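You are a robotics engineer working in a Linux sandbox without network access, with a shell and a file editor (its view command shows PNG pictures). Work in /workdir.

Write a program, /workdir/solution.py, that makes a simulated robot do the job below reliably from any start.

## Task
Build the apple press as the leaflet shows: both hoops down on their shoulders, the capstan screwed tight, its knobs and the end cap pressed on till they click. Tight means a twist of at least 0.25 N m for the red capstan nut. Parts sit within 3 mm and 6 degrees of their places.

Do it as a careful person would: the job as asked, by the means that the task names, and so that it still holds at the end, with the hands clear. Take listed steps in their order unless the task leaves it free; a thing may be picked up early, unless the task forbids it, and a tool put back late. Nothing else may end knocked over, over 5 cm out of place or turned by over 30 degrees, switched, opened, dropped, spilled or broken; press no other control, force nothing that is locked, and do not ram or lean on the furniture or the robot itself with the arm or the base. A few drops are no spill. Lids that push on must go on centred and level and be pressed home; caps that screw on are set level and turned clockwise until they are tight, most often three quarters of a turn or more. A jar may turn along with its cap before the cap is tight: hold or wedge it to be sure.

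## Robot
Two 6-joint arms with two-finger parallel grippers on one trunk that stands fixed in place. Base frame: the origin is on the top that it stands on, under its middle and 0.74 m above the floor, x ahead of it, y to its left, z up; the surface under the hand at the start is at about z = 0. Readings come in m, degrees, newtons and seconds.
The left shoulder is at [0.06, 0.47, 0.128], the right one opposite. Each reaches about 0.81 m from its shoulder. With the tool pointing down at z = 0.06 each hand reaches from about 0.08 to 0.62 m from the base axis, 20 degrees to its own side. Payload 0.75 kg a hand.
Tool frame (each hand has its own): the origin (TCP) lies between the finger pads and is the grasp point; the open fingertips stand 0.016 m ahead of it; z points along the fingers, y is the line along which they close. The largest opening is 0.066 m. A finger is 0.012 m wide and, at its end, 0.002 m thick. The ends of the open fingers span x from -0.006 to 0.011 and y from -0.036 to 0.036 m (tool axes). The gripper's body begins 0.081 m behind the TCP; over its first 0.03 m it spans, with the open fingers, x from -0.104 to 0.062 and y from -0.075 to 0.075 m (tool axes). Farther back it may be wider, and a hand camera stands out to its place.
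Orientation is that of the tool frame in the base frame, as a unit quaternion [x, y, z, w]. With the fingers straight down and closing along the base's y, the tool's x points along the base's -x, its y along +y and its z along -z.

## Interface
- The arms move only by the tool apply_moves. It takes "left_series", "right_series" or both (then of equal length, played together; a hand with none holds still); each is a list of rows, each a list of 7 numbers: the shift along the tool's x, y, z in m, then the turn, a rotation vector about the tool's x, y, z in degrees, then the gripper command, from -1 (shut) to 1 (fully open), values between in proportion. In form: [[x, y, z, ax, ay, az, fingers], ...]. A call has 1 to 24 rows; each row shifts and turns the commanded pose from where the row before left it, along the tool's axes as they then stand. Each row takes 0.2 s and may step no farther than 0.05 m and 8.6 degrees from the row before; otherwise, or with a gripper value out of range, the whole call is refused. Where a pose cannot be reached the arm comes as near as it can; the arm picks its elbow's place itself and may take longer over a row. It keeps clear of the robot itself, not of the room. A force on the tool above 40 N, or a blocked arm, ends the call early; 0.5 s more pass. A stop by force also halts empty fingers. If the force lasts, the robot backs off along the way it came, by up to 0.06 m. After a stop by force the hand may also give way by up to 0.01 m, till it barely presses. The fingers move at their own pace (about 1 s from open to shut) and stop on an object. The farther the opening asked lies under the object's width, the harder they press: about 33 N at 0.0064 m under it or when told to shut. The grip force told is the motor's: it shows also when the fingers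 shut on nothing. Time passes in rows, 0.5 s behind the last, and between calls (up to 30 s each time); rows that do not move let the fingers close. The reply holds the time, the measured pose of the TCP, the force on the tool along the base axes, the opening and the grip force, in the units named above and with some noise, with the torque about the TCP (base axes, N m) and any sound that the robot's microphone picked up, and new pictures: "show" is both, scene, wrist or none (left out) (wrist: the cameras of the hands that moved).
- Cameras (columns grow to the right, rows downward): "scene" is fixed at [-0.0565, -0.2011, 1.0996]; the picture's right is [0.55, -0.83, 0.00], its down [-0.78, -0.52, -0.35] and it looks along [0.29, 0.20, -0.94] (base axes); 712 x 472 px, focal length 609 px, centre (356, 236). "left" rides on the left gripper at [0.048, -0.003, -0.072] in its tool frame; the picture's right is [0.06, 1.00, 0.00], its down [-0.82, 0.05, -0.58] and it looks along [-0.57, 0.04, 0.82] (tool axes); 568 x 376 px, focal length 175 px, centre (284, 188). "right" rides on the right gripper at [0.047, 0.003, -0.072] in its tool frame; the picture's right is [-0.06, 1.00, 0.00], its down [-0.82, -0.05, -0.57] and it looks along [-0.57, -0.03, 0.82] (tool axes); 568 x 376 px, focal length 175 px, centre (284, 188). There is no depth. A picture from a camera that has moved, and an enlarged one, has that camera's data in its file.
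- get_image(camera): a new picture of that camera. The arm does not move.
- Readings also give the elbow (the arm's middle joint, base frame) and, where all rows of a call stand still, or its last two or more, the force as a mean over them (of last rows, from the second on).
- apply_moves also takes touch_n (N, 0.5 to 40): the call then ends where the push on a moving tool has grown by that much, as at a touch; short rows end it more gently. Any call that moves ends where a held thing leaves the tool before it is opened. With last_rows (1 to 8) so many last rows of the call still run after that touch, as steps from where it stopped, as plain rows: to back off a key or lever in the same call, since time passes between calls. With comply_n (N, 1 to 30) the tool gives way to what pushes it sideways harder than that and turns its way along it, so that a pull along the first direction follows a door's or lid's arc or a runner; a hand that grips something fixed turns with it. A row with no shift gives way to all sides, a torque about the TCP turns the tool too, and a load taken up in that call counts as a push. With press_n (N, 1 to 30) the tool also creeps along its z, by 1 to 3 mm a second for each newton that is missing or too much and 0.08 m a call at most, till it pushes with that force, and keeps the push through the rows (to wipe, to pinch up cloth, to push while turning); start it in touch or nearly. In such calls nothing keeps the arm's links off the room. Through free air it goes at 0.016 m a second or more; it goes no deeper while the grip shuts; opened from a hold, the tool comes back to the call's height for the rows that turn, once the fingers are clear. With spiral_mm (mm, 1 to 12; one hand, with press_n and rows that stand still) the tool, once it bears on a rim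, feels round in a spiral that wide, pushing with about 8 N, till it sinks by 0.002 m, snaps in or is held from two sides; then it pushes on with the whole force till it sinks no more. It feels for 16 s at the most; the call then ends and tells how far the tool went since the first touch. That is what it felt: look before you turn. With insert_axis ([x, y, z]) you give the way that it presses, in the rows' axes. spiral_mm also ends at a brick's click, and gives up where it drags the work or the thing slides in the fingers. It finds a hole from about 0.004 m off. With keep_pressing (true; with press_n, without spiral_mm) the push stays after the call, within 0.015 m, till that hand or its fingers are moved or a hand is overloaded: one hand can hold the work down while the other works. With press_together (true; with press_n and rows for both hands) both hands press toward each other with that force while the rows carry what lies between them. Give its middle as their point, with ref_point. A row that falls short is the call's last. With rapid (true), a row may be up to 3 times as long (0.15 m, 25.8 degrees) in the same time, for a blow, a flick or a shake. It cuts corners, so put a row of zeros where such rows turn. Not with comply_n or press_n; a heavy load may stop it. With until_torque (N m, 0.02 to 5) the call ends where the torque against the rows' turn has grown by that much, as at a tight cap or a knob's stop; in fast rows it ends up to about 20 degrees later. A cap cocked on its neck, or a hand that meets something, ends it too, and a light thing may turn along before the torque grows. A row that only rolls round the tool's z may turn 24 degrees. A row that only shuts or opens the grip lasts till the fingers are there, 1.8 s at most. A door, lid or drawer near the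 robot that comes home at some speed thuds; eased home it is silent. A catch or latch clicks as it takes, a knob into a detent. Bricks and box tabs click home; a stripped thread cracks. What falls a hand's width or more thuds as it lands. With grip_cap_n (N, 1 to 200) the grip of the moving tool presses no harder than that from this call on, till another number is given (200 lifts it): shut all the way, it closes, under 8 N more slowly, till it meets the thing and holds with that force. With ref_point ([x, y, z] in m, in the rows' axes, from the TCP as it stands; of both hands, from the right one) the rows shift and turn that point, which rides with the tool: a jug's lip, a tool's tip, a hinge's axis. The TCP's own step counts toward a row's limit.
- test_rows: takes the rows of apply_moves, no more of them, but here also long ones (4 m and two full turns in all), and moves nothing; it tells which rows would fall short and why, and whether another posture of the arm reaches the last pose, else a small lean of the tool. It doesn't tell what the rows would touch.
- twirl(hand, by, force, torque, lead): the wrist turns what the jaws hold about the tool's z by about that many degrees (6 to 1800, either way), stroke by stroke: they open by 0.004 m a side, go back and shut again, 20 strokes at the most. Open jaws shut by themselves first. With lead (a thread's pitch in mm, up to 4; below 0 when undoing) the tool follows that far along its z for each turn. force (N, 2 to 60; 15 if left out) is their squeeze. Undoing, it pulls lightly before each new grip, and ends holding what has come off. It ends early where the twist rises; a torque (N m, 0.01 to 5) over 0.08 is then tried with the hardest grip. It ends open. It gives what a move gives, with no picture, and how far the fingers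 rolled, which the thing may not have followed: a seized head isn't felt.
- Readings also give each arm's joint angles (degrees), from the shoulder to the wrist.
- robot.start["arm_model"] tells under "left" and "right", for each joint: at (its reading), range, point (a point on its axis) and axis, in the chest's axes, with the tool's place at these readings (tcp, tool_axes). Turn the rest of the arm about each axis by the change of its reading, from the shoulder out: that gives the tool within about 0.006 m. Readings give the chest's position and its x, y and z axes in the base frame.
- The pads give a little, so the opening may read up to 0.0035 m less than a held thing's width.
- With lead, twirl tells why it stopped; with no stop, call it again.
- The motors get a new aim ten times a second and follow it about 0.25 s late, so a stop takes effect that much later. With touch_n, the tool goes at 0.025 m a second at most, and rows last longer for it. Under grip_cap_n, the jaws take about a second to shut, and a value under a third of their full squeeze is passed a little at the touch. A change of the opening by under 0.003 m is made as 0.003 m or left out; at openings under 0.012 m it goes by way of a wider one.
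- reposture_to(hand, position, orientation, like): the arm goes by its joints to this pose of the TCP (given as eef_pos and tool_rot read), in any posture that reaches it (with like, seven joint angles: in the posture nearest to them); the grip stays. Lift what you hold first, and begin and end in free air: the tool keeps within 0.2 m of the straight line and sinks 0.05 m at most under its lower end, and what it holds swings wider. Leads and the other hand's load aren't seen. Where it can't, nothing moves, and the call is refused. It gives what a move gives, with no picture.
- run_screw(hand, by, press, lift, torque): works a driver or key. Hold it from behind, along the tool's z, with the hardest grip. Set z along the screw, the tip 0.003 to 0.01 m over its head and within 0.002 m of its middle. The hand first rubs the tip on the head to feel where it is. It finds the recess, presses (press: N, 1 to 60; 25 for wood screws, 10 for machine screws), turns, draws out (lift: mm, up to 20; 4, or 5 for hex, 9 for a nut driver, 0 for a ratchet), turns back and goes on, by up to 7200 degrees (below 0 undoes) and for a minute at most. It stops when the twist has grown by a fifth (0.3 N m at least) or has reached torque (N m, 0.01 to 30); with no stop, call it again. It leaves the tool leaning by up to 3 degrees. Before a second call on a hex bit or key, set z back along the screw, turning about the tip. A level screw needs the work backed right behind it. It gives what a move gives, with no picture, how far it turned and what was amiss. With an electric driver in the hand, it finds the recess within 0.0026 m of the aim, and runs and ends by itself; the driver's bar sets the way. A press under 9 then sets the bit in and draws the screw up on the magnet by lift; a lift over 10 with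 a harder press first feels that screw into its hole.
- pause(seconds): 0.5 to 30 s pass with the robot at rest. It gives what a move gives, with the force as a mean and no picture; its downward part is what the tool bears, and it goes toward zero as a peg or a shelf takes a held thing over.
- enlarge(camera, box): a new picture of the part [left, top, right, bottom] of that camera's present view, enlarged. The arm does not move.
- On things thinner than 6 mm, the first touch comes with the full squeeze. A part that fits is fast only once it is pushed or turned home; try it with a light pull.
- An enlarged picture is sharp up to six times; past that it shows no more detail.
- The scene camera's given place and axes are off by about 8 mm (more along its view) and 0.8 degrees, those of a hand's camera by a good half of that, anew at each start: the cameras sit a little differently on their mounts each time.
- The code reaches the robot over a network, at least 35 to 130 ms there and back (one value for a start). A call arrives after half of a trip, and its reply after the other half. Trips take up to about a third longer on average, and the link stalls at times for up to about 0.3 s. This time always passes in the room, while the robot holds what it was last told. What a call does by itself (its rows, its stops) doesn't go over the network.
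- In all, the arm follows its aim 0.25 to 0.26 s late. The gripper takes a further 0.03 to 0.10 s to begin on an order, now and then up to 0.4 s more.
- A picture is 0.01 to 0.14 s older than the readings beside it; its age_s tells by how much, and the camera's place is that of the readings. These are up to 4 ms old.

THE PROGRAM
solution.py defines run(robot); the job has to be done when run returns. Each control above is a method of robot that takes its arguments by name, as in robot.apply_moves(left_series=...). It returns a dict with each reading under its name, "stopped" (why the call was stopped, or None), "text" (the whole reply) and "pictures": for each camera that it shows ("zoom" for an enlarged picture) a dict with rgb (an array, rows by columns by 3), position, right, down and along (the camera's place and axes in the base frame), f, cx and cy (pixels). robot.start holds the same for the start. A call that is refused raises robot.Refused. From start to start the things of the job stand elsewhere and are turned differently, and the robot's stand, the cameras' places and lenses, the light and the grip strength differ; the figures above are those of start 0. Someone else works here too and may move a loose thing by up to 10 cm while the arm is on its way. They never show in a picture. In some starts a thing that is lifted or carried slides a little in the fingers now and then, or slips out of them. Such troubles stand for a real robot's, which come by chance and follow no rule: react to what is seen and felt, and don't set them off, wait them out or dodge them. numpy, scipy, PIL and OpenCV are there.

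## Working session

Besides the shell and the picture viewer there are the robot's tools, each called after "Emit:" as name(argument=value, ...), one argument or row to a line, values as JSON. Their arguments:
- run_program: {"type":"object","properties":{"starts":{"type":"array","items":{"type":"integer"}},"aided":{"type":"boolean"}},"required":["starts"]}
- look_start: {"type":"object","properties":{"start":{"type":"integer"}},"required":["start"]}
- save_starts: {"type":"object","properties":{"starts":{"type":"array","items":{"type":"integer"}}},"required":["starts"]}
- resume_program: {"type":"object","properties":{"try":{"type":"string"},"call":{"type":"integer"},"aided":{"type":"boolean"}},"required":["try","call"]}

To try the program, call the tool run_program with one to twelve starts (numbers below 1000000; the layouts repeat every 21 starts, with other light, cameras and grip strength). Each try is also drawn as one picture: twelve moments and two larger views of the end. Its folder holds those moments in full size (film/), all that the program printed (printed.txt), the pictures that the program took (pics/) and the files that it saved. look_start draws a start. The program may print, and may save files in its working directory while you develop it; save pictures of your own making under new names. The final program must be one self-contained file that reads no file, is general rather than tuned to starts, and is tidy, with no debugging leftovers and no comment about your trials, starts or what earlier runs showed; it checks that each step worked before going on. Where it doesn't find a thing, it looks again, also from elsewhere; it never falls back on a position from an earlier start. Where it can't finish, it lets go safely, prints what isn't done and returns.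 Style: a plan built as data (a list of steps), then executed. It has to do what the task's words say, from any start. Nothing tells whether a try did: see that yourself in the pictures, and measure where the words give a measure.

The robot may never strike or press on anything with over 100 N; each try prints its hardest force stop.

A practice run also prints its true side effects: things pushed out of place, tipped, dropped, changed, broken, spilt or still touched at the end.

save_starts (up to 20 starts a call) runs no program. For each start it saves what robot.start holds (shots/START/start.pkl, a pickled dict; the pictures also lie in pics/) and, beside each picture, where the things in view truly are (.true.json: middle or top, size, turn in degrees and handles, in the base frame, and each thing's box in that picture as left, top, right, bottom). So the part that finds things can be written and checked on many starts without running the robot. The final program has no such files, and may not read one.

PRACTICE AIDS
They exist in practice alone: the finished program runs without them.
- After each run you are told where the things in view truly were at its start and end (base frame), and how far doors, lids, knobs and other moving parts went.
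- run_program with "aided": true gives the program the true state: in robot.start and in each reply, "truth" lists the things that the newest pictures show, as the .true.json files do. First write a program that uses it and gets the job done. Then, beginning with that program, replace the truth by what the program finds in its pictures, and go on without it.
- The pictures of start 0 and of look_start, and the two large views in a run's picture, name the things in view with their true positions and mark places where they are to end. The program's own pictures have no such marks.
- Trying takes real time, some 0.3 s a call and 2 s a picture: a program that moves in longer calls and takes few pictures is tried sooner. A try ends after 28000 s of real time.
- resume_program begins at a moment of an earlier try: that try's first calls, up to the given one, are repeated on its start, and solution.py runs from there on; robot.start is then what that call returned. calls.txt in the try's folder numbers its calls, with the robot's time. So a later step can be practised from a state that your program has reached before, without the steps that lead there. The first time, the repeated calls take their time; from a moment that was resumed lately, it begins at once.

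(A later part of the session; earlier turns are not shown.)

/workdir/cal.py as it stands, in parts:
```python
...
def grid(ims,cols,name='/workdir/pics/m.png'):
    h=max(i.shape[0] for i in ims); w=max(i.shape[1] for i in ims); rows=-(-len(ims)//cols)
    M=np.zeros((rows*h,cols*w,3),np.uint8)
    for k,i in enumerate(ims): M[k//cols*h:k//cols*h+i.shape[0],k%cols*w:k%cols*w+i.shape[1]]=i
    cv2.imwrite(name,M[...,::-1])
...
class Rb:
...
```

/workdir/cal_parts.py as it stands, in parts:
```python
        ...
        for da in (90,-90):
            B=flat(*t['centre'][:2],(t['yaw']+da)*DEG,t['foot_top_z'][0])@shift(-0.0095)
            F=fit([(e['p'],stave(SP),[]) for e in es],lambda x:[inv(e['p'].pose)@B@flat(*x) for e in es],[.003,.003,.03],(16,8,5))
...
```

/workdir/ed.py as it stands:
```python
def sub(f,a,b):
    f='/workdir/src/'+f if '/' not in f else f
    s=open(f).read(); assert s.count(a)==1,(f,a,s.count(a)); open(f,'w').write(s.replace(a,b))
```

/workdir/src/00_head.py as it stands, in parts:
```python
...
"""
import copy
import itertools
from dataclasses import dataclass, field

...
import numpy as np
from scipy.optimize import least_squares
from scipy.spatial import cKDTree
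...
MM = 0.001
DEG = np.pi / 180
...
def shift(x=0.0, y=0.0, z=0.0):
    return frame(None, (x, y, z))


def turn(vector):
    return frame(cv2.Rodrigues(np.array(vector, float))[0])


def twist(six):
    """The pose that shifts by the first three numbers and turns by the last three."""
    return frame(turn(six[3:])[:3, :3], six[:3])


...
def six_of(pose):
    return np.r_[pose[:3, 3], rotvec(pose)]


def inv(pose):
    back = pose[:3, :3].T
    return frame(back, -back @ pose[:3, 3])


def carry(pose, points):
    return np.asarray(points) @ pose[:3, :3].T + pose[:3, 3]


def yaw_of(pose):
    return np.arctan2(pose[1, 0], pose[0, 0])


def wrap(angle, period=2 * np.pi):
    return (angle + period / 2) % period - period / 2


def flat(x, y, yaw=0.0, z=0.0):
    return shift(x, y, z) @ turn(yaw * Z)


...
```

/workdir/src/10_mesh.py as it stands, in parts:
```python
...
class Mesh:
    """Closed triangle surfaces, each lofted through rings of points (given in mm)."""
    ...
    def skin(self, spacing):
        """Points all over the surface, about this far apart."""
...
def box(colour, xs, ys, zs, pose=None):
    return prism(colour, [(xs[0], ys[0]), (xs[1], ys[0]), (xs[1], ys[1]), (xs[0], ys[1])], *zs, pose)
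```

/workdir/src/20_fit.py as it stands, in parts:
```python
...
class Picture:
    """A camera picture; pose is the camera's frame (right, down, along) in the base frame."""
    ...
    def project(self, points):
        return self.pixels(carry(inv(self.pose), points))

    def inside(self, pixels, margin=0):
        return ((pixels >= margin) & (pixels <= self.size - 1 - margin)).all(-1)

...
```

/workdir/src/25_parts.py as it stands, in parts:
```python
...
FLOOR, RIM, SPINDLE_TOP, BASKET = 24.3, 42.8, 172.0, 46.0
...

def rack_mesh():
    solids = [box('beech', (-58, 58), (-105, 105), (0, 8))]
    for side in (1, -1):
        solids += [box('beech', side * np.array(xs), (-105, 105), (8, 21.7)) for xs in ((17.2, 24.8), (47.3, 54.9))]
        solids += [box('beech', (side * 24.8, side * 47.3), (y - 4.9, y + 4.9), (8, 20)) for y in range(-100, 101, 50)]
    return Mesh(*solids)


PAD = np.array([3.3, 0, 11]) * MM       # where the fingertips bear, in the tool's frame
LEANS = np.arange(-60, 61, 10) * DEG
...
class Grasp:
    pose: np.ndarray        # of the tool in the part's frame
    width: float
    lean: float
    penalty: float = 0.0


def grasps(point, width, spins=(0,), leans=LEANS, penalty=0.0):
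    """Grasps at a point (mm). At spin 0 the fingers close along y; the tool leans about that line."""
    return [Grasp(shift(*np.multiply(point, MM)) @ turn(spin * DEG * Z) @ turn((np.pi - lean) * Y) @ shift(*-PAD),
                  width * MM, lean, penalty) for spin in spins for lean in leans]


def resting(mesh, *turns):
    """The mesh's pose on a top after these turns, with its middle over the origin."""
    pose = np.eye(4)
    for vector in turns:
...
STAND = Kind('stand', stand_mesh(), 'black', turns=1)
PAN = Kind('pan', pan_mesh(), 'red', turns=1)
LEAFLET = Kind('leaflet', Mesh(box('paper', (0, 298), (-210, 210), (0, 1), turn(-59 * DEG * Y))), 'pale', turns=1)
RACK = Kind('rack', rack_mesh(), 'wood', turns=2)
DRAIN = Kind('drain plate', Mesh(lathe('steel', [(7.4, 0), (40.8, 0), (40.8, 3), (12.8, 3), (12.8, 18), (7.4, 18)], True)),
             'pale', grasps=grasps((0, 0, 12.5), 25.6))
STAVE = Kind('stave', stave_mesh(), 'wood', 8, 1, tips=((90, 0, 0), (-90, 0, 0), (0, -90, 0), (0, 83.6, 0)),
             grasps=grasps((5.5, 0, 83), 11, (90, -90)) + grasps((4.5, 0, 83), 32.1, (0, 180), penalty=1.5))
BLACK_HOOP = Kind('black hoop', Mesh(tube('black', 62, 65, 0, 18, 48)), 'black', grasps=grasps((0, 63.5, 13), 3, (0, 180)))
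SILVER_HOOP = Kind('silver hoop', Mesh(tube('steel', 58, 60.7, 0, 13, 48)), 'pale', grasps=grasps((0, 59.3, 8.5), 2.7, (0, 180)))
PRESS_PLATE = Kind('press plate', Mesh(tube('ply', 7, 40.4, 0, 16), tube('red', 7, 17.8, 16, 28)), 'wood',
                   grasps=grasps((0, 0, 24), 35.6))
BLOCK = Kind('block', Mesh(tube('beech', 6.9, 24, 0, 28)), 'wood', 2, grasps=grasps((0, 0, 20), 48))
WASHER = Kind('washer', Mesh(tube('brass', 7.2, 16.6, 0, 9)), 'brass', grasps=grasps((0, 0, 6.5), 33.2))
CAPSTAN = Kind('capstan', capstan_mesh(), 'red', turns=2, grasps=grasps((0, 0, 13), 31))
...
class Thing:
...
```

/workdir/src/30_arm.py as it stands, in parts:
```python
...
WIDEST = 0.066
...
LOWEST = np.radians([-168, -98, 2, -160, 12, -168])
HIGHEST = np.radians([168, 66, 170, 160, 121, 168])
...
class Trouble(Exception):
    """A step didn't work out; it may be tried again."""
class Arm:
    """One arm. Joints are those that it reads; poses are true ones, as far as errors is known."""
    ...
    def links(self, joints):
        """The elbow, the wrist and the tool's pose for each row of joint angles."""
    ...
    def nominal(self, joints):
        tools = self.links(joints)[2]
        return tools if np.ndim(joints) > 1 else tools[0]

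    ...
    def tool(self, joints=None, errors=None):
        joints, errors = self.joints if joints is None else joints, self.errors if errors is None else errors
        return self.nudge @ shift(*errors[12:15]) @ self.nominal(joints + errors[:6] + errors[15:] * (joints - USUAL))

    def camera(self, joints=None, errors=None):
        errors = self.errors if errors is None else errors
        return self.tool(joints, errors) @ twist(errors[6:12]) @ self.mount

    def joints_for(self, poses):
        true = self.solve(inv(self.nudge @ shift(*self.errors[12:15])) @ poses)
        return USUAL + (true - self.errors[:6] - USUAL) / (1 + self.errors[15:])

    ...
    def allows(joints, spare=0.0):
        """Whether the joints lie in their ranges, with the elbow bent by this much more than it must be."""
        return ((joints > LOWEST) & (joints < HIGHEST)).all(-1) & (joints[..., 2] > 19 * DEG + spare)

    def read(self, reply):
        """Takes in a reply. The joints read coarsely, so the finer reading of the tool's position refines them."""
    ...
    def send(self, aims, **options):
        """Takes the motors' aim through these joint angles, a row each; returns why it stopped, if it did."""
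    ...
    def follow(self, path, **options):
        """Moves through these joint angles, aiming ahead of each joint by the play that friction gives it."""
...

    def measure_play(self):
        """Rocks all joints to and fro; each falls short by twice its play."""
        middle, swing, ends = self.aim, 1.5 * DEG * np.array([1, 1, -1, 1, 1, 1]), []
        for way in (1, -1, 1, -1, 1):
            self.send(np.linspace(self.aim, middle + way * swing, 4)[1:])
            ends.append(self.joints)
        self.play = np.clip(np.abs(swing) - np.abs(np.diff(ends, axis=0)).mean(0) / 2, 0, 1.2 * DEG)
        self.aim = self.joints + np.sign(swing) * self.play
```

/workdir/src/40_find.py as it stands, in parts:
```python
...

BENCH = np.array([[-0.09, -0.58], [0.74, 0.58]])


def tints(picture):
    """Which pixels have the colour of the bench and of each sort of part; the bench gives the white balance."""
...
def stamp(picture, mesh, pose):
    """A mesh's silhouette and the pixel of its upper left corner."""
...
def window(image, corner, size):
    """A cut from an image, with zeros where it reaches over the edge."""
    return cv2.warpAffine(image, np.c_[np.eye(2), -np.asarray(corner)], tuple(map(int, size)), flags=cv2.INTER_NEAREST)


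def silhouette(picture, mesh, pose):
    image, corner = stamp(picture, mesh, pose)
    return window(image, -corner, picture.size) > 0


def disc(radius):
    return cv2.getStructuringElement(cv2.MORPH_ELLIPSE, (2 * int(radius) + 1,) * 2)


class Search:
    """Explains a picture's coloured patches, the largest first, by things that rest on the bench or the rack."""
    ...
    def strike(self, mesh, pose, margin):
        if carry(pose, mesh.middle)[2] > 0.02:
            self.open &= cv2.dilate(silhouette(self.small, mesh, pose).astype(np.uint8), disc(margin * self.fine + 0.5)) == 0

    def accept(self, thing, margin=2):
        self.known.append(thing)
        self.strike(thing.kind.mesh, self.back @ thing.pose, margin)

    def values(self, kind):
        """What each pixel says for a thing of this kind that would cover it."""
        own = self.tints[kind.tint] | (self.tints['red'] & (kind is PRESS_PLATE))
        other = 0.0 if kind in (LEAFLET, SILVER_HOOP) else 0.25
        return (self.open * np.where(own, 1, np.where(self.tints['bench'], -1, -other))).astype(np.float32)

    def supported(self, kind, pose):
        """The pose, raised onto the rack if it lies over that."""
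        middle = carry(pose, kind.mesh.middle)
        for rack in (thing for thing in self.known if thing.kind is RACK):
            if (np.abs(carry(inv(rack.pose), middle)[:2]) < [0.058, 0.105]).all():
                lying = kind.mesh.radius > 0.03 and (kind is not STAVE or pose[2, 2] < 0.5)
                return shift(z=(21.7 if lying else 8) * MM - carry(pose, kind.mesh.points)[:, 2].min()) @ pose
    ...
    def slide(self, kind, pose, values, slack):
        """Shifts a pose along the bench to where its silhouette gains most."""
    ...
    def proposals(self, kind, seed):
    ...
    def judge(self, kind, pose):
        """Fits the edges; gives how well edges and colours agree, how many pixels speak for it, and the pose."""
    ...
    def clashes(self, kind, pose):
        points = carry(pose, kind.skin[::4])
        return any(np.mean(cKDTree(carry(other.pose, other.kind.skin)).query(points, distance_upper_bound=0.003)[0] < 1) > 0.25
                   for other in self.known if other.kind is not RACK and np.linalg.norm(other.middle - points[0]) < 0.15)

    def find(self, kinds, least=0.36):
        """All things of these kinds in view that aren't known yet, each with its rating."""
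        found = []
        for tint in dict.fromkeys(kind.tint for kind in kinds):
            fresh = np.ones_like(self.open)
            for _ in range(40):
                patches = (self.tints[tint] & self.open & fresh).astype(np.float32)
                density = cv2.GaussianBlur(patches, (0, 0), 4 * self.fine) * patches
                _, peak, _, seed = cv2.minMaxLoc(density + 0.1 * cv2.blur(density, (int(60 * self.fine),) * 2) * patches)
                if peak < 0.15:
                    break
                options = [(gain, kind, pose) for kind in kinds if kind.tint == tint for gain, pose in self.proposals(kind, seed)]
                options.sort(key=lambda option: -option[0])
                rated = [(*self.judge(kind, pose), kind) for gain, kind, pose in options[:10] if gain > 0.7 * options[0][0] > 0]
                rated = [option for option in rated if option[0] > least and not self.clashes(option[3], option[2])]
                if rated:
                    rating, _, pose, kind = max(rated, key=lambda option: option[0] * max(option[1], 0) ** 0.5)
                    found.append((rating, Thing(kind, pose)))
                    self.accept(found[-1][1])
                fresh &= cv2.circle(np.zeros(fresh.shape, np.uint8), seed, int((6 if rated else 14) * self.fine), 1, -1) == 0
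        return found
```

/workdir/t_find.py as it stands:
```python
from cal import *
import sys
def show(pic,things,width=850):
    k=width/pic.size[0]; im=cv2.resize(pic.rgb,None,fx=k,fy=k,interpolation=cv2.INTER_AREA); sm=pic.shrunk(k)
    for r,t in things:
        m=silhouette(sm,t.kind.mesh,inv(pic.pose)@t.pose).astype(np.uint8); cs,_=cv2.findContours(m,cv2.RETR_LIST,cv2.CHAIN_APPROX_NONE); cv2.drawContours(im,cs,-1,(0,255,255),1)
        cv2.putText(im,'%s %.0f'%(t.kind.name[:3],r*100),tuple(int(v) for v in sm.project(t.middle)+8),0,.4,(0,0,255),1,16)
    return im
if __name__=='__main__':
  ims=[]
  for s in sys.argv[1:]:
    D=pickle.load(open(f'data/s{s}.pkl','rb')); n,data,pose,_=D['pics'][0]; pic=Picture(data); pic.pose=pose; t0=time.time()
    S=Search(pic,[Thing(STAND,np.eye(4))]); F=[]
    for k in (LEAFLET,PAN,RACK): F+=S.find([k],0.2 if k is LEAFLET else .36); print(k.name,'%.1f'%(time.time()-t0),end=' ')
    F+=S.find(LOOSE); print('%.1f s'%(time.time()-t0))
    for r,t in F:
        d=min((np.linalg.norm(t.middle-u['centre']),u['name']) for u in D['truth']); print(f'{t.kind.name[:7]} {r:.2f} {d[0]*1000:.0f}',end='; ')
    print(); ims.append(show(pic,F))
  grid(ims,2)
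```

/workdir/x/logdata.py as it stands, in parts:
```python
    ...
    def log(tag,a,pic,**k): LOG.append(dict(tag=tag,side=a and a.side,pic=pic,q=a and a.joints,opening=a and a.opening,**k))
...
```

View /workdir/pics/m.png

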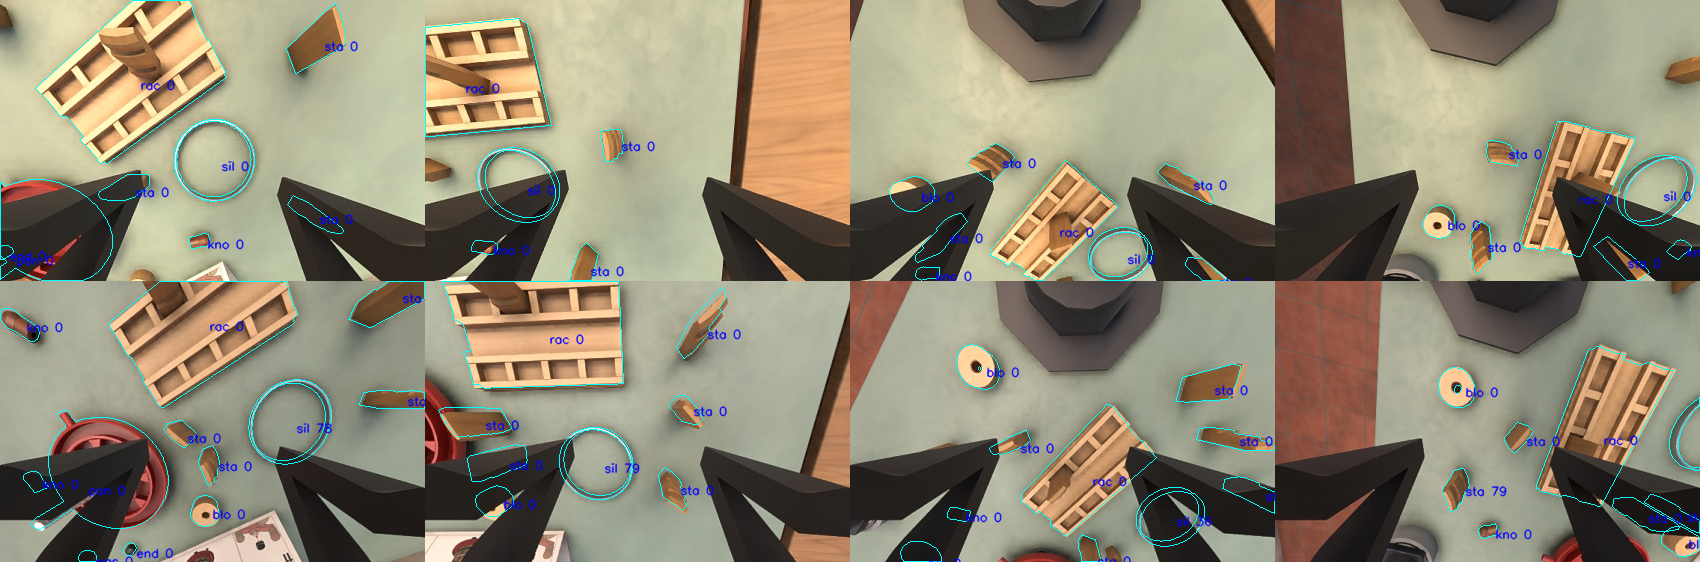

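```bash
cd /workdir && python3 - <<'E'
from ed import sub
f='25_parts.py'
sub(f,'''def rack_mesh():
    solids = [box('beech', (-58, 58), (-105, 105), (0, 8))]
    for side in (1, -1):
        solids += [box('beech', side * np.array(xs), (-105, 105), (8, 21.7)) for xs in ((17.2, 24.8), (47.3, 54.9))]
        solids += [box('beech', (side * 24.8, side * 47.3), (y - 4.9, y + 4.9), (8, 20)) for y in range(-100, 101, 50)]
    return Mesh(*solids)
''','''def rack_mesh(lit=False):
    """The rack that the staves came in, or only those faces of it that lie in the light."""
    solids = [box('beech', (-12, 12), (-103, 103), (7, 8)) if lit else box('beech', (-58, 58), (-105, 105), (0, 8))]
    for side, low in itertools.product((1, -1), [19.9 if lit else 8]):
        solids += [box('beech', side * np.array(xs), (-105, 105), (low, 21.7)) for xs in ((17.2, 24.8), (47.3, 54.9))]
        solids += [box('beech', (side * 24.8, side * 47.3), (y - 4.9, y + 4.9), (low, 20)) for y in range(-100, 101, 50)]
    return Mesh(*solids)
''')
sub(f,"    for side, low in itertools.product((1, -1), [19.9 if lit else 8]):\n","    low = 19.9 if lit else 8\n    for side in (1, -1):\n")
f='40_find.py'
sub(f,'''        self.known.append(thing)
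        self.strike(thing.kind.mesh, self.back @ thing.pose, margin)
''','''        self.known.append(thing)
        before = self.open.copy()
        self.strike(thing.kind.mesh, self.back @ thing.pose, margin)
        if thing.kind is RACK:
            self.reopen(before & silhouette(self.small, RACK_TOPS, self.back @ thing.pose))

    def reopen(self, tops):
        """Lets the rack's bright tops count as bench, so that a darker stave shows against them."""
        tops = cv2.erode(tops.astype(np.uint8), disc(1.5 * self.fine)) > 0
        if tops.sum() > 20:
            light = self.small.smooth[..., 1]
            bright = tops & (light > 0.68 * np.percentile(light[tops], 70))
            self.tints = {name: mask | bright if name == 'bench' else mask & ~bright for name, mask in self.tints.items()}
            self.open |= tops
''')
sub(f,"BENCH = np.array([[-0.09, -0.58], [0.74, 0.58]])\n","BENCH = np.array([[-0.09, -0.58], [0.74, 0.58]])\nRACK_TOPS = rack_mesh(lit=True)\n")
E
cat > t4.py <<'E'
from t_find import *
D=pickle.load(open(f'data/s5.pkl','rb')); n,data,pose,_=D['pics'][0]; pic=Picture(data); pic.pose=pose
S=Search(pic,[Thing(STAND,np.eye(4))]); F=[]
for k in (LEAFLET,PAN,RACK): F+=S.find([k],0.2 if k is LEAFLET else .36)
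j=S.judge
def jj(k,p):
    r=j(k,p); print(k.name[:4],(r[2][:2,3]*1000).round(),round(r[0],2),r[1],end='; '); return r
S.judge=jj
im=np.dstack([S.tints['pale']&S.open,S.open,S.tints['wood']&S.open]).astype(np.uint8)*np.array([255,80,255],np.uint8)
S.find([SILVER_HOOP,DRAIN]); grid([im],1)
E
python3 t4.py; python3 t_find.py 1 5 | grep -o "stave [0-9. ]*" | tr '\n' ';'; python3 t4.py >/dev/null
```

```text
drai [ 29. 105.] 0.12 2350.25; drai [132. -73.] 0.67 3548.5; drai [ 202. -544.] 0.06 2192.75; drai [ 29. 105.] 0.12 2350.25; drai [ 29. 105.] 0.12 2350.25; drai [ 721. -445.] 0.12 1049.25; drai [ 202. -544.] 0.06 2192.75; drai [ 29. 106.] 0.13 2347.5; drai [ 202. -544.] 0.06 2191.75; drai [ 202. -544.] 0.06 2191.75; drai [ 28. 111.] 0.12 2296.75; drai [ 29. 105.] 0.12 2350.25; drai [ 721. -445.] 0.12 1049.25; drai [ 202. -544.] 0.06 2192.75; drai [ 29. 106.] 0.13 2347.5; drai [ 198. -535.] 0.06 2035.5; drai [ 721. -445.] 0.12 1047.25; drai [ 29. 106.] 0.13 2347.5; drai [ 202. -544.] 0.06 2191.75; drai [ 202. -544.] 0.06 2192.75; drai [ 29. 105.] 0.12 2350.25; drai [ 29. 105.] 0.12 2350.25; drai [ 29. 106.] 0.13 2347.5; drai [169. 588.] 0.06 148.5; drai [ 18. 125.] 0.08 1961.5; drai [ 29. 105.] 0.12 2350.25; drai [ 202. -544.] 0.06 2192.75; drai [ 202. -544.] 0.06 2192.75; drai [ 721. -445.] 0.12 1047.25; drai [ 202. -544.] 0.06 2191.75; silv [ 718. -628.] 0.03 94.0; drai [ 709. -608.] 0.03 83.0; drai [ 721. -445.] 0.12 1052.75; drai [ 721. -445.] 0.12 1049.25; drai [ 202. -544.] 0.06 2192.75; drai [ 29. 106.] 0.13 2347.5; drai [ 202. -544.] 0.06 2192.75; drai [ 202. -544.] 0.06 2192.75; drai [30. 97.] 0.09 2296.25; drai [ 202. -544.] 0.06 2191.75; stave 0.79 5;stave 0.78 3;stave 0.81 4;stave 0.64 2;stave 0.70 4;stave 0.63 5;stave 0.67 2;stave 0.54 3;stave 0.75 11;stave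 0.71 7;stave 0.76 8;stave 0.64 10;stave 0.60 7;stave 0.66 10;stave 0.45 9;
```

View /workdir/pics/m.png

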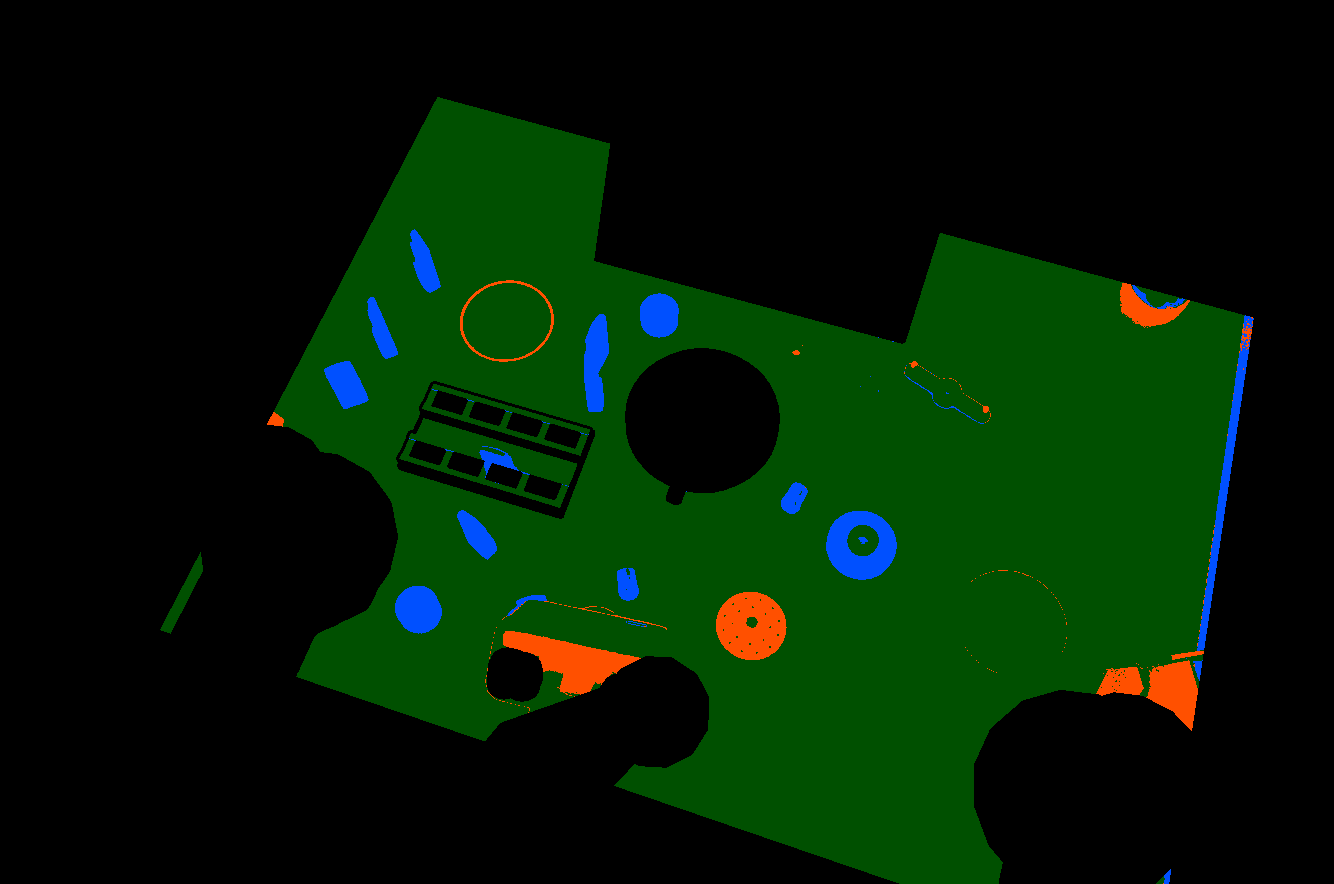

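```bash
cd /workdir && python3 - <<'E'
s=open('src/40_find.py').read()
i=s.index("    def find(self, kinds")
s=s[:i]+'''    def shows(self, thing):
        """What share of a thing lies in the part of the picture that isn't explained yet."""
        if carry(self.back, thing.middle)[2] < 0.05 or not self.small.inside(self.small.project(thing.middle)):
            return 0.0
        image, corner = stamp(self.small, thing.kind.mesh, self.back @ thing.pose)
        return window(self.open.astype(np.uint8), corner, image.shape[::-1])[image > 0].mean()

    def confirm(self, thing):
        """The thing as the picture shows it close to where it was."""
        near = self.slide(thing.kind, thing.pose, self.values(thing.kind), 0.008 / thing.kind.mesh.radius)[1]
        rating, _, pose = max((self.judge(thing.kind, pose) for pose in (thing.pose, near)), key=lambda option: option[0])
        return Thing(thing.kind, pose, rating)

    def find(self, wanted, least=DOUBTFUL):
        """The things in view that aren't known yet; wanted lists their kinds, one entry for each."""
        found, wanted = [], list(wanted)
        for tint in dict.fromkeys(kind.tint for kind in wanted):
            fresh = np.ones_like(self.open)
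            for _ in range(60):
                kinds = dict.fromkeys(kind for kind in wanted if kind.tint == tint)
                patches = (self.tints[tint] & self.open & fresh).astype(np.float32)
                density = cv2.GaussianBlur(patches, (0, 0), 4 * self.fine) * patches
                _, peak, _, seed = cv2.minMaxLoc(density + 0.1 * cv2.blur(density, (int(60 * self.fine),) * 2) * patches)
                if peak < 0.15 or not kinds:
                    break
                options = [(gain, kind, pose) for kind in kinds for gain, pose in self.proposals(kind, seed)]
                options.sort(key=lambda option: -option[0])
                rated = [(*self.judge(kind, pose), kind) for gain, kind, pose in options[:10] if gain > 0.7 * options[0][0] > 0]
                rated = [option for option in rated if option[0] > least and not self.clashes(option[3], option[2])]
                radius = 12 * self.fine + cv2.distanceTransform(patches.astype(np.uint8), cv2.DIST_L2, 3)[seed[::-1]]
                if rated:
                    rating, _, pose, kind = max(rated, key=lambda option: option[0] * max(option[1], 0) ** 0.5)
                    found.append(Thing(kind, pose, rating))
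                    self.accept(found[-1])
                    radius = 6 * self.fine
                    if rating > least + SURE - DOUBTFUL:
                        wanted.remove(kind)
                fresh &= cv2.circle(np.zeros(fresh.shape, np.uint8), seed, int(radius), 1, -1) == 0
        return sorted(found, key=lambda thing: -thing.rating)
'''
s=s.replace("RACK_TOPS = rack_mesh(lit=True)\n","RACK_TOPS = rack_mesh(lit=True)\nDOUBTFUL, SURE = 0.36, 0.48     # ratings of a match\n")
open('src/40_find.py','w').write(s)
E
cat > src/50_space.py <<'E'


# ---------------------------------------------------------------- room to move

@functools.lru_cache(maxsize=None)
def hand_spheres(opening):
    """Spheres (x, y, z, radius) in the tool's frame that enclose the fingers, the gripper and its cameras."""
    half, spheres = opening / MM / 2, []
    for side in (1, -1):
        for back in (1, 4, 8, 13, 19, 26, 34, 43, 53, 64, 76, 88):
            radius = min(0.5 + 0.178 * back, 13)
            for x in np.linspace(-1.9 - 0.343 * back + radius, 8.4 + 0.195 * back - radius, 4 if back < 30 else 3):
                spheres.append((x, side * (half + 0.092 * back + radius), 14.7 - back, 1.12 * radius))
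        spheres += [(22, side * (half + 16), -52, 16), (-86, side * 12, -108, 25)]
        spheres += [(x, side * y, -101, 22) for x in (-15, 15) for y in (12, 32, max(half + 22, 40))]
    spheres += [(48, 0, -85, 18), (35, 0, -105, 22), (-50, 0, -118, 26), (0, 0, -130, 36), (0, 0, -165, 38), (0, 0, -200, 42)]
    return np.array(spheres) * MM


def arm_spheres(arm, joints, opening, load=None):
    """The middles (for each row of joints) and the radii of spheres round the forearm, the hand and its load."""
    spheres = hand_spheres(round(opening, 3))
    if load:
        points = carry(load.pose, load.kind.skin[::max(1, len(load.kind.skin) // 160)])
        spheres = np.vstack([spheres, np.c_[points, np.full(len(points), MM)]])
    tools = arm.tool(np.atleast_2d(joints))
    elbows, wrists, _ = arm.links(joints)
    middles = spheres[:, :3] @ tools[:, :3, :3].transpose(0, 2, 1) + tools[:, None, :3, 3]
    forearm = wrists[:, None] + np.linspace(0.12, 1, 7)[:, None] * (elbows - wrists)[:, None]
    return np.concatenate([middles, forearm], 1), np.r_[spheres[:, 3], np.full(7, 0.042)]


class Space:
    """What an arm has to keep clear of: these things, and everything under the floor's height."""
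    FAR = 0.04

    def __init__(self, things, floor=0.0, more=()):
        self.tree = cKDTree(np.vstack([*(carry(thing.pose, thing.kind.skin) for thing in things), *more]))
        self.floor = floor

    def gaps(self, arm, joints, opening, load=None):
        """The least distance to an obstacle for each row of joints; under zero where they aren't allowed."""
        joints = np.atleast_2d(joints)
        allowed = arm.allows(joints)
        middles, radii = arm_spheres(arm, np.where(allowed[:, None], joints, USUAL), opening, load)
        distances = middles[..., 2] - self.floor
        for group in (radii < 0.012, radii >= 0.012):
            nearest = self.tree.query(middles[:, group], distance_upper_bound=self.FAR + radii[group].max())[0]
            distances[:, group] = np.minimum(distances[:, group], nearest)
        upper = arm.links(np.nan_to_num(joints))[0] - arm.shoulder
        offsets = middles[:, :-7] - arm.shoulder
        along = np.clip((offsets * upper[:, None]).sum(2) / (upper ** 2).sum(1, keepdims=True), 0, 1)
        own = np.linalg.norm(offsets - along[..., None] * upper[:, None], axis=2) - 0.045
        distances[:, :-7] = np.minimum(distances[:, :-7], own)
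        return np.where(allowed, np.minimum((distances - radii).min(1), self.FAR), -1.0)

    def route(self, arm, goal):
        """Rows of joints that take the arm to the goal; it draws up and in where the straight way isn't free."""
        hops = np.radians([[0, -lift, fold, 0, 0, 0] for lift, fold in ((0, 0), (5, 0), (10, 0), (18, 6), (26, 6), (36, 16), (48, 22))])
        best = None
        for first, last in sorted(itertools.product(range(len(hops)), repeat=2), key=sum):
            path = dense(arm, [arm.joints, arm.joints + hops[first], goal + hops[last], goal])
            gaps = self.gaps(arm, path, max(arm.opening, arm.fingers), arm.load)
            gone = np.r_[0, np.cumsum(np.linalg.norm(np.diff(arm.nominal(path)[:, :3, 3], axis=0), axis=1))]
            wanted = np.minimum(0.022, np.minimum(gaps[0] + 0.2 * gone, gaps[-1] + 0.2 * (gone[-1] - gone)) - 0.002)
            spare = (gaps - wanted).min()
            if gaps.min() >= min(gaps[0], gaps[-1], 0.008) - 0.001 and (best is None or spare > best[0]):
                best = spare, path, gaps
            if spare >= 0 and best:
                break
        if best is None:
            raise Trouble('there is no free way')
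        return paced(arm, *best[1:])


def dense(arm, corners):
    """Joint angles along straight lines between the corners, about a centimetre of the hand's way apart."""
    path = [corners[0]]
    for a, b in zip(corners, corners[1:]):
        path += list(np.linspace(a, b, int(np.ceil(np.abs(b - a) @ [45, 45, 45, 20, 20, 11])) + 1)[1:])
    return np.array(path + path[-1:] * (len(path) < 2))


def paced(arm, path, gaps):
    """Rows along a path: short where little room is left, and shorter still at the start and the end."""
    poses = arm.nominal(path)
    shifts = np.linalg.norm(np.diff(poses[:, :3, 3], axis=0), axis=1)
    turns = Rotation.from_matrix(poses[:-1, :3, :3].transpose(0, 2, 1) @ poses[1:, :3, :3]).magnitude()
    pace = np.clip(0.3 + minimum_filter1d(gaps, 5)[1:] / 0.03, 0.3, 1)
    rows = np.maximum(np.maximum(shifts / 0.036, turns / (7.5 * DEG)) / pace, np.abs(np.diff(path, axis=0)).max(1) / (12 * DEG))
    total = np.r_[0, np.cumsum(rows + 1e-9)]
    steps = np.minimum(1, 0.35 * (1 + np.minimum(np.arange(int(total[-1]) + 3), np.arange(int(total[-1]) + 3)[::-1])))
    marks = np.cumsum(steps) * total[-1] / steps.sum()
    return np.stack([np.interp(marks, total, column) for column in path.T], 1)
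E
python3 - <<'E'
from ed import sub
sub('00_head.py',"import copy\n","import copy\nimport functools\n")
sub('00_head.py',"from scipy.optimize","from scipy.ndimage import minimum_filter1d\nfrom scipy.optimize")
E
python3 - <<'E'
import pickle
st,L=pickle.load(open('/workdir/runs/012_start1/log.pkl','rb')); print(st.keys()); print(st['pictures']['scene'].keys())
E
head -20 runs/012_start1/calls.txt; ls runs/012_start1 runs/012_start1/pics | head -20; grep -n "enlarge" runs/012_start1/calls.txt | head -3; cat runs/011_start0/printed.txt | head -30
```

```text
dict_keys(['stopped', 'text', 'time', 'left_eef_pos', 'left_tool_rot', 'left_ft_force', 'left_ft_torque', 'left_opening', 'left_grip_force', 'left_joint angles', 'left_elbow', 'right_eef_pos', 'right_tool_rot', 'right_ft_force', 'right_ft_torque', 'right_opening', 'right_grip_force', 'right_joint angles', 'right_elbow', 'chest position', 'chest axes', 'truth', 'pictures', 'arm_model'])
dict_keys(['position', 'right', 'down', 'along', 'f', 'cx', 'cy', 'age_s', 'rgb'])
1 1.4 s apply_moves
2 6.9 s apply_moves
3 10.9 s apply_moves
4 12.1 s apply_moves
5 17.6 s apply_moves
6 19.4 s apply_moves
7 19.5 s get_image
8 19.7 s enlarge
9 19.8 s enlarge
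10 19.9 s enlarge
11 20.1 s enlarge
12 20.2 s enlarge
13 20.3 s enlarge
14 20.5 s enlarge
15 20.6 s enlarge
16 20.7 s enlarge
17 20.9 s enlarge
18 21.0 s enlarge
19 21.1 s enlarge
20 21.3 s enlarge
runs/012_start1:
calls.txt
film
film.png
log.pkl
pics
printed.txt
solution.py

runs/012_start1/pics:
000_left.json
000_left.png
000_right.json
000_right.png
000_scene.json
000_scene.png
010_scene.json
010_scene.png
011_zoom.json
011_zoom.png
8:8 19.7 s enlarge
9:9 19.8 s enlarge
10:10 19.9 s enlarge
```

```bash
cd /workdir && python3 - <<'E'
from ed import sub
sub('50_space.py',"        distances = middles[..., 2] - self.floor\n","        distances = middles[..., 2] - self.floor + 0.005 * (radii < 0.003)\n")
sub('30_arm.py','''    def measure_play(self):''','''    def move(self, pose, step=0.012, **options):
        """Takes the tool along a straight line; returns why it stopped, if it did."""
        start = self.tool()
        way = six_of(inv(start) @ pose)
        count = int(max(np.linalg.norm(way[:3]) / step, np.linalg.norm(way[3:]) / (4 * DEG))) + 1
        path = self.joints_for(np.array([start @ twist(way * (k + 1) / count) for k in range(count)]))
        if not self.allows(path, -4 * DEG).all():
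            raise Trouble('a place is out of reach')
        return self.follow(path, **options)

    def miss(self, pose, point=PAD):
        """How far a point of the tool's frame is from where this pose would have it."""
        return carry(pose, point) - carry(self.tool(), point)

    def grip(self, opening):
        self.fingers = float(np.clip(opening, 0, WIDEST))
        self.send([self.aim])

    def measure_play(self):''')
sub('25_parts.py','''    width: float
    lean: float
    penalty: float = 0.0
''','''    width: float
    penalty: float = 0.0
''')
sub('25_parts.py','''    """Grasps at a point (mm). At spin 0 the fingers close along y; the tool leans about that line."""
    return [Grasp(shift(*np.multiply(point, MM)) @ turn(spin * DEG * Z) @ turn((np.pi - lean) * Y) @ shift(*-PAD),
                  width * MM, lean, penalty) for spin in spins for lean in leans]
''','''    """Grasps at a point (mm). At spin 0 the fingers close along y; the tool leans about that line.

    Upright grasps are best, and those are worst at which the fingers hide the part from the hand's camera.
    """
    return [Grasp(shift(*np.multiply(point, MM)) @ turn(spin * DEG * Z) @ turn((np.pi - lean) * Y) @ shift(*-PAD),
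                  width * MM, penalty + 0.7 * lean ** 2 + 1.2 * np.exp(-(lean / DEG / 20 + 1.5) ** 2))
            for spin in spins for lean in leans]
''')
E
cat > src/55_ways.py <<'E'


# ---------------------------------------------------------------- choosing arms and grasps

HOVER, LIFT = 0.045, 0.035      # how far back the hand looks before a grasp, and how far it lifts after it
APPROACH, RELEASE = 0.014, 0.009        # how much wider than the part the fingers stand


@dataclass
class Seat:
    """Where a part is to go: any of the poses, given in the frame of the base."""
    base: Thing
    poses: np.ndarray
    entry: float            # how high above its place the part is set to go down
    drop: float = 0.0       # how far it may slide home by itself
    doors: tuple = ((0, 0, 0),)     # where, from the entry, it may come from
    costs: np.ndarray = 0.0


@dataclass(order=True)
class Choice:
    cost: float = np.inf
    pose: np.ndarray = field(default=None, compare=False)
    drop: float = field(default=0.0, compare=False)
    door: tuple = field(default=None, compare=False)


def strain(arm, poses):
    """How awkward the arm stands at each pose; infinite where it has no reach to spare."""
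    joints = arm.joints_for(poses.reshape(-1, 4, 4))
    _, lift, elbow, roll, wrist, spin = joints.T / DEG
    cost = ((np.maximum(45 - elbow, 0) / 20) ** 2 + (np.maximum(40 - wrist, 0) / 20) ** 2 + (np.maximum(wrist - 105, 0) / 12) ** 2
            + (roll / 110) ** 2 + (spin / 170) ** 4 + (np.maximum(lift - 50, 0) / 12) ** 2)
    margin = (joints > LOWEST + 3 * DEG).all(1) & (joints < HIGHEST - 3 * DEG).all(1)
    return np.where(arm.allows(joints, 4 * DEG) & margin, cost, np.inf).reshape(poses.shape[:-2])


def cramp(gap, least=0.003):
    """What it costs to have only this much room."""
    return np.inf if gap < least else 2 * max(0, 1 - (gap - least) / 0.008) ** 2


def cheapest(costs, finish, bound=np.inf):
    """The best of the choices that finish gives; it only adds to their costs, so the dear ones needn't be tried."""
    best = Choice()
    for index in np.argsort(costs):
        if costs[index] >= min(best.cost, bound):
            break
        best = min(best, finish(index))
    return best


def backed(pose, distances):
    return np.array([pose @ shift(z=-distance) for distance in distances])


def raised(pose, heights):
    return np.array([shift(z=height) @ pose for height in heights])


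class Ways:
    """Finds how a part can be taken from among the things, and how it can be put down among them."""

    def __init__(self, things):
        self.things, self.spaces = things, {}

    def space(self, near, but=None):
        key = (*np.round(near[:2], 1), but)
        if key not in self.spaces:
            self.spaces[key] = Space([thing for thing in self.things if thing is not but and (
                thing.kind is STAND or np.linalg.norm(thing.middle - near) < 0.35 + thing.kind.mesh.radius)])
        return self.spaces[key]

    def take(self, arm, thing, grasp, bound=np.inf):
        """The choice holds the thing's pose that the grasp belongs to."""
        poses = thing.pose @ thing.kind.twins
        tools = poses @ grasp.pose
        level = (np.abs(tools[:, 2, 1]) < 0.2) & (tools[:, 2, 2] < -0.3)
        costs = np.maximum(strain(arm, tools), strain(arm, shift(z=LIFT) @ tools)) + np.where(level, 0, np.inf)
        opening = min(grasp.width + APPROACH, WIDEST)

        def finish(index):
            joints = arm.joints_for(backed(tools[index], np.linspace(0, HOVER, 4)))
            gaps = self.space(thing.middle, thing).gaps(arm, joints, opening)
            if thing not in self.spaces:
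                self.spaces[thing] = Space([thing], -1)
            own = self.spaces[thing].gaps(arm, joints[:2], opening).min()
            return Choice(costs[index] + cramp(gaps.min()) + cramp(gaps[-1], 0.009) + cramp(own + 0.008, 0.01), poses[index])

        return cheapest(costs, finish, bound)

    def put(self, arm, seat, kind, grasp, bound=np.inf, but=None):
        """The choice holds the part's pose in the frame of the seat's base."""
        tools = seat.base.pose @ seat.poses @ grasp.pose
        costs = np.maximum(strain(arm, shift(z=seat.drop) @ tools), strain(arm, shift(z=seat.entry) @ tools)) + seat.costs
        opening, load = min(grasp.width + RELEASE, WIDEST), Thing(kind, inv(grasp.pose))
        heights = np.unique(np.r_[np.arange(0, seat.entry, 0.008), seat.drop, seat.entry])

        def finish(index):
            space = self.space(tools[index][:3, 3], but)
            gaps = space.gaps(arm, arm.joints_for(raised(tools[index], heights)), opening)
            gaps, best = np.minimum.accumulate(gaps[::-1])[::-1], Choice()
            for height, gap in zip(heights[heights <= seat.drop], gaps):
                cost = costs[index] + cramp(gap) + height / 0.04
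                if cost < best.cost:
                    away = backed(shift(z=height) @ tools[index], (0.01, 0.025, HOVER))
                    best = min(best, Choice(cost + cramp(space.gaps(arm, arm.joints_for(away), opening).min()), seat.poses[index], height))
            entry = shift(z=seat.entry) @ tools[index]
            for door in seat.doors if best.pose is not None else ():
                offset = (seat.base.pose @ best.pose)[:3, :3] @ door
                joints = arm.joints_for(np.array([shift(*offset * share) @ entry for share in (1, 0.5)]))
                if (space.gaps(arm, joints, grasp.width, load) > [0.008, 0.002]).all():
                    return replace(best, door=door)
            return Choice()

        return cheapest(costs, finish, bound)

    def across(self, arms, things, seat):
        """For each thing, the cheapest way to the seat: (cost, arm, grasp, the thing's pose)."""
        kind, best = things[0].kind, {}
        for arm, grasp in sorted(itertools.product(arms, kind.grasps), key=lambda pair: pair[1].penalty):
            bounds = {thing: best.get(thing, [np.inf])[0] - grasp.penalty for thing in things}
            put = self.put(arm, seat, kind, grasp, max(bounds.values()), things[0] if len(things) == 1 else None)
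            for thing in things if put.pose is not None else ():
                take = self.take(arm, thing, grasp, bounds[thing] - put.cost)
                if take.cost + put.cost < bounds[thing]:
                    best[thing] = take.cost + put.cost + grasp.penalty, arm, grasp, take.pose
        return best
E
sed -i 's/from dataclasses import dataclass, field/from dataclasses import dataclass, field, replace/' src/00_head.py
cat > t_ways.py <<'E'
from cal import *
import json,sys
def truth_things(s):
    T=json.load(open(f'shots/{s}/pics/000_scene.true.json')); T=T if isinstance(T,list) else T['things']
    names={'black':BLACK_HOOP,'brass':WASHER,'capstan':CAPSTAN,'beech':BLOCK,'silver':SILVER_HOOP,'drain':DRAIN,'wooden':PRESS_PLATE}
    out=[]
    for t in T:
        P=flat(*t['centre'][:2],(t['yaw']+90)*DEG,t['foot_top_z'][0])
        if 'pan' in t['name']: pan=Thing(PAN,P@shift(.0105))
        elif 'stave' in t['name']: out.append(Thing(STAVE,P@shift(-.0095) if t['tilt']<5 else P@STAVE.rests[1]))
        else: out+=[Thing(k,P) for n,k in names.items() if n in t['name']]
    x,y=pan.pose[:2,3]
    return pan,[Thing(STAND,np.eye(4)),Thing(LEAFLET,flat(x+.215,y-.02)),pan],out
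def pocket(pan,k): return Seat(pan,np.array([turn(k*45*DEG*Z)@shift(BASKET*MM,0,FLOOR*MM)]),0.03,0.008,((0,0,0),(0.035,0,0.005),(0,0,0.085)))
if __name__=='__main__':
  for s in map(int,sys.argv[1:]):
    st=pickle.load(open(f'shots/{s}/start.pkl','rb')); arms=[Arm(Rb(st),h) for h in('left','right')]
    pan,fixed,loose=truth_things(s); built=[]; t0=time.time(); print(s,pan.pose[:2,3],end=' ')
    def do(kind,seat,tag):
        things=[t for t in loose if t.kind is kind]
        if not things: return
        W=Ways(fixed+built+loose); B=W.across(arms,things,seat)
        if B:
            t=min(B,key=lambda t:B[t][0]); c,a,g,p=B[t]; put=W.put(a,seat,kind,g,but=t); gi=[i for i,u in enumerate(kind.grasps) if u is g][0]
            print(f'{tag}:{a.side[0]}{"w" if gi>=26 else ""}{LEANS[gi%13]/DEG:.0f} c{c:.1f}'+(f' d{put.drop*1000:.0f}' if put.drop else ''),end=' | ')
        else:
            t=things[0]; c=min((W.put(a,seat,kind,g).cost+g.penalty,a.side) for a in arms for g in kind.grasps); print(f'{tag}:RELAY {c[1][0]}{c[0]:.1f}',end=' | ')
        loose.remove(t); built.append(Thing(kind,pan.pose@seat.poses[0]))
    def stack(kind,z,drop): return Seat(pan,shift(z=z*MM)@kind.twins,(SPINDLE_TOP+12-z)*MM,drop*MM)
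    do(DRAIN,stack(DRAIN,25,90),'drain')
    full=[Thing(STAVE,pan.pose@pocket(pan,k).poses[0]) for k in range(8)]; hard=[]
    for k in range(8):
        W=Ways(fixed+built+full[:k]+full[k+1:]); b=np.inf
        for g in sorted(STAVE.grasps,key=lambda g:g.penalty): b=min(b,W.put(arms[0],pocket(pan,k),STAVE,g,b-g.penalty).cost+g.penalty)
        hard.append(b)
    for k in np.argsort(hard)[::-1]: do(STAVE,pocket(pan,k),'%d'%(wrap(yaw_of(pan.pose)+k*45*DEG)/DEG))
    do(BLACK_HOOP,Seat(pan,shift(z=.1)@BLACK_HOOP.twins,.084,0.02),'black'); built[-1].pose[2,3]=.0553
    do(SILVER_HOOP,Seat(pan,shift(z=.0973)@SILVER_HOOP.twins,.087,0.025),'silver')
    do(PRESS_PLATE,stack(PRESS_PLATE,43,80),'plate'); do(BLOCK,stack(BLOCK,71,60),'b1'); do(BLOCK,stack(BLOCK,99,30),'b2'); do(WASHER,stack(WASHER,127,30),'washer')
    print('%.0f s'%(time.time()-t0))
E
python3 t_ways.py 0 1 2 3 > o1.txt & python3 t_ways.py 4 5 6 7 > o2.txt; wait; cat o1.txt o2.txt
```

```text
0 [ 0.346 -0.022] drain:r10 c2.1 d56 | -44:lw30 c2.4 d8 | -89:l-50 c2.2 | 135:l30 c1.1 | 90:l30 c1.0 d8 | 0:l30 c0.9 | -179:l30 c1.4 d8 | -134:l30 c1.4 d8 | 45:l10 c1.1 d8 | black:r10 c1.0 d20 | silver:l0 c1.9 d25 | plate:r10 c2.1 d32 | b1:l20 c1.0 d24 | b2:l20 c0.4 | washer:r10 c1.0 d8 | 36 s
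1 [ 0.355 -0.04 ] drain:r10 c2.1 d56 | -45:r30 c0.9 | -90:r30 c1.1 | 135:r30 c0.7 | 90:l10 c1.1 d8 | 0:l30 c1.0 | -180:l30 c1.0 d8 | -135:l30 c1.4 d8 | 45:RELAY l0.4 | black:r10 c1.0 d20 | silver:l10 c2.0 d25 | plate:r10 c2.1 d32 | b1:r10 c1.0 d24 | b2:l30 c0.5 | washer:r10 c1.0 d8 | 44 s
2 [0.355 0.06 ] drain:l30 c2.1 d32 | -45:r30 c0.8 | 135:r30 c0.8 | 90:l10 c1.2 d8 | -90:l30 c0.9 | 0:l30 c1.4 | -180:l30 c1.1 d8 | -135:l30 c1.1 d8 | black:r20 c1.3 d20 | silver:l10 c0.5 | plate:r30 c3.2 d48 | b1:l10 c0.9 d24 | b2:r30 c0.5 | washer:r30 c1.7 d8 | 43 s
3 [0.363 0.021] drain:l10 c2.1 d56 | -42:r30 c0.8 | -86:r30 c1.0 | 137:r30 c0.7 | 93:l10 c1.1 d8 | 2:l30 c0.9 | -176:r30 c0.8 | -132:l30 c1.1 d8 | 47:l30 c1.1 d8 | black:r10 c1.0 d20 | silver:l0 c1.8 d25 | plate:r20 c2.5 d40 | b1:l10 c0.9 d24 | b2:l30 c0.6 | washer:r20 c1.4 d8 | 39 s
4 [0.355 0.01 ] drain:r20 c2.3 d48 | -45:r20 c1.2 d8 | -90:l40 c1.4 | 135:r30 c0.7 | 90:l30 c1.2 d8 | 0:l30 c1.4 | -180:r30 c1.0 | -135:l30 c1.1 d8 | 45:l0 c2.1 d8 | black:r10 c1.0 d20 | silver:l0 c1.8 d25 | plate:r20 c2.6 d40 | b1:r20 c1.0 d24 | b2:l10 c0.4 | washer:l10 c1.0 d8 | 33 s
5 [0.361 0.061] drain:l0 c2.0 d56 | -45:l30 c1.1 | 134:l30 c1.1 | 89:l10 c1.1 d8 | -90:l30 c1.3 | 0:l30 c0.9 | 179:l10 c1.5 d8 | -135:l30 c1.6 d8 | black:r20 c1.4 d20 | silver:l10 c0.5 | plate:l30 c3.1 d48 | b1:l10 c0.9 d24 | b2:l10 c0.3 | washer:r30 c1.6 d8 | 35 s
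6 [ 0.256 -0.04 ] drain:r0 c2.0 d56 | -90:r30 c0.9 | -45:r30 c1.0 d8 | 90:l30 c0.9 | 135:l30 c1.1 d8 | -135:l30 c0.9 | 0:r30 c1.0 d8 | 45:l10 c1.1 d8 | -180:l10 c1.2 d8 | black:r10 c1.0 d20 | silver:l0 c1.8 d25 | plate:r0 c1.9 d32 | b1:l10 c1.0 d24 | b2:l10 c0.4 | washer:r0 c0.9 d8 | 61 s
7 [ 0.367 -0.041] drain:r10 c2.1 d56 | -45:r30 c0.8 | -90:r30 c1.1 | 134:l30 c0.9 | 89:l30 c1.1 d8 | 0:l30 c1.0 | 179:l20 c1.2 d8 | -135:l30 c1.1 d8 | 44:l30 c1.3 d8 | black:r10 c1.0 d20 | silver:l20 c2.1 d25 | plate:r10 c2.1 d32 | b1:l30 c1.2 d24 | b2:r30 c0.7 | washer:r10 c1.0 d8 | 48 s
```

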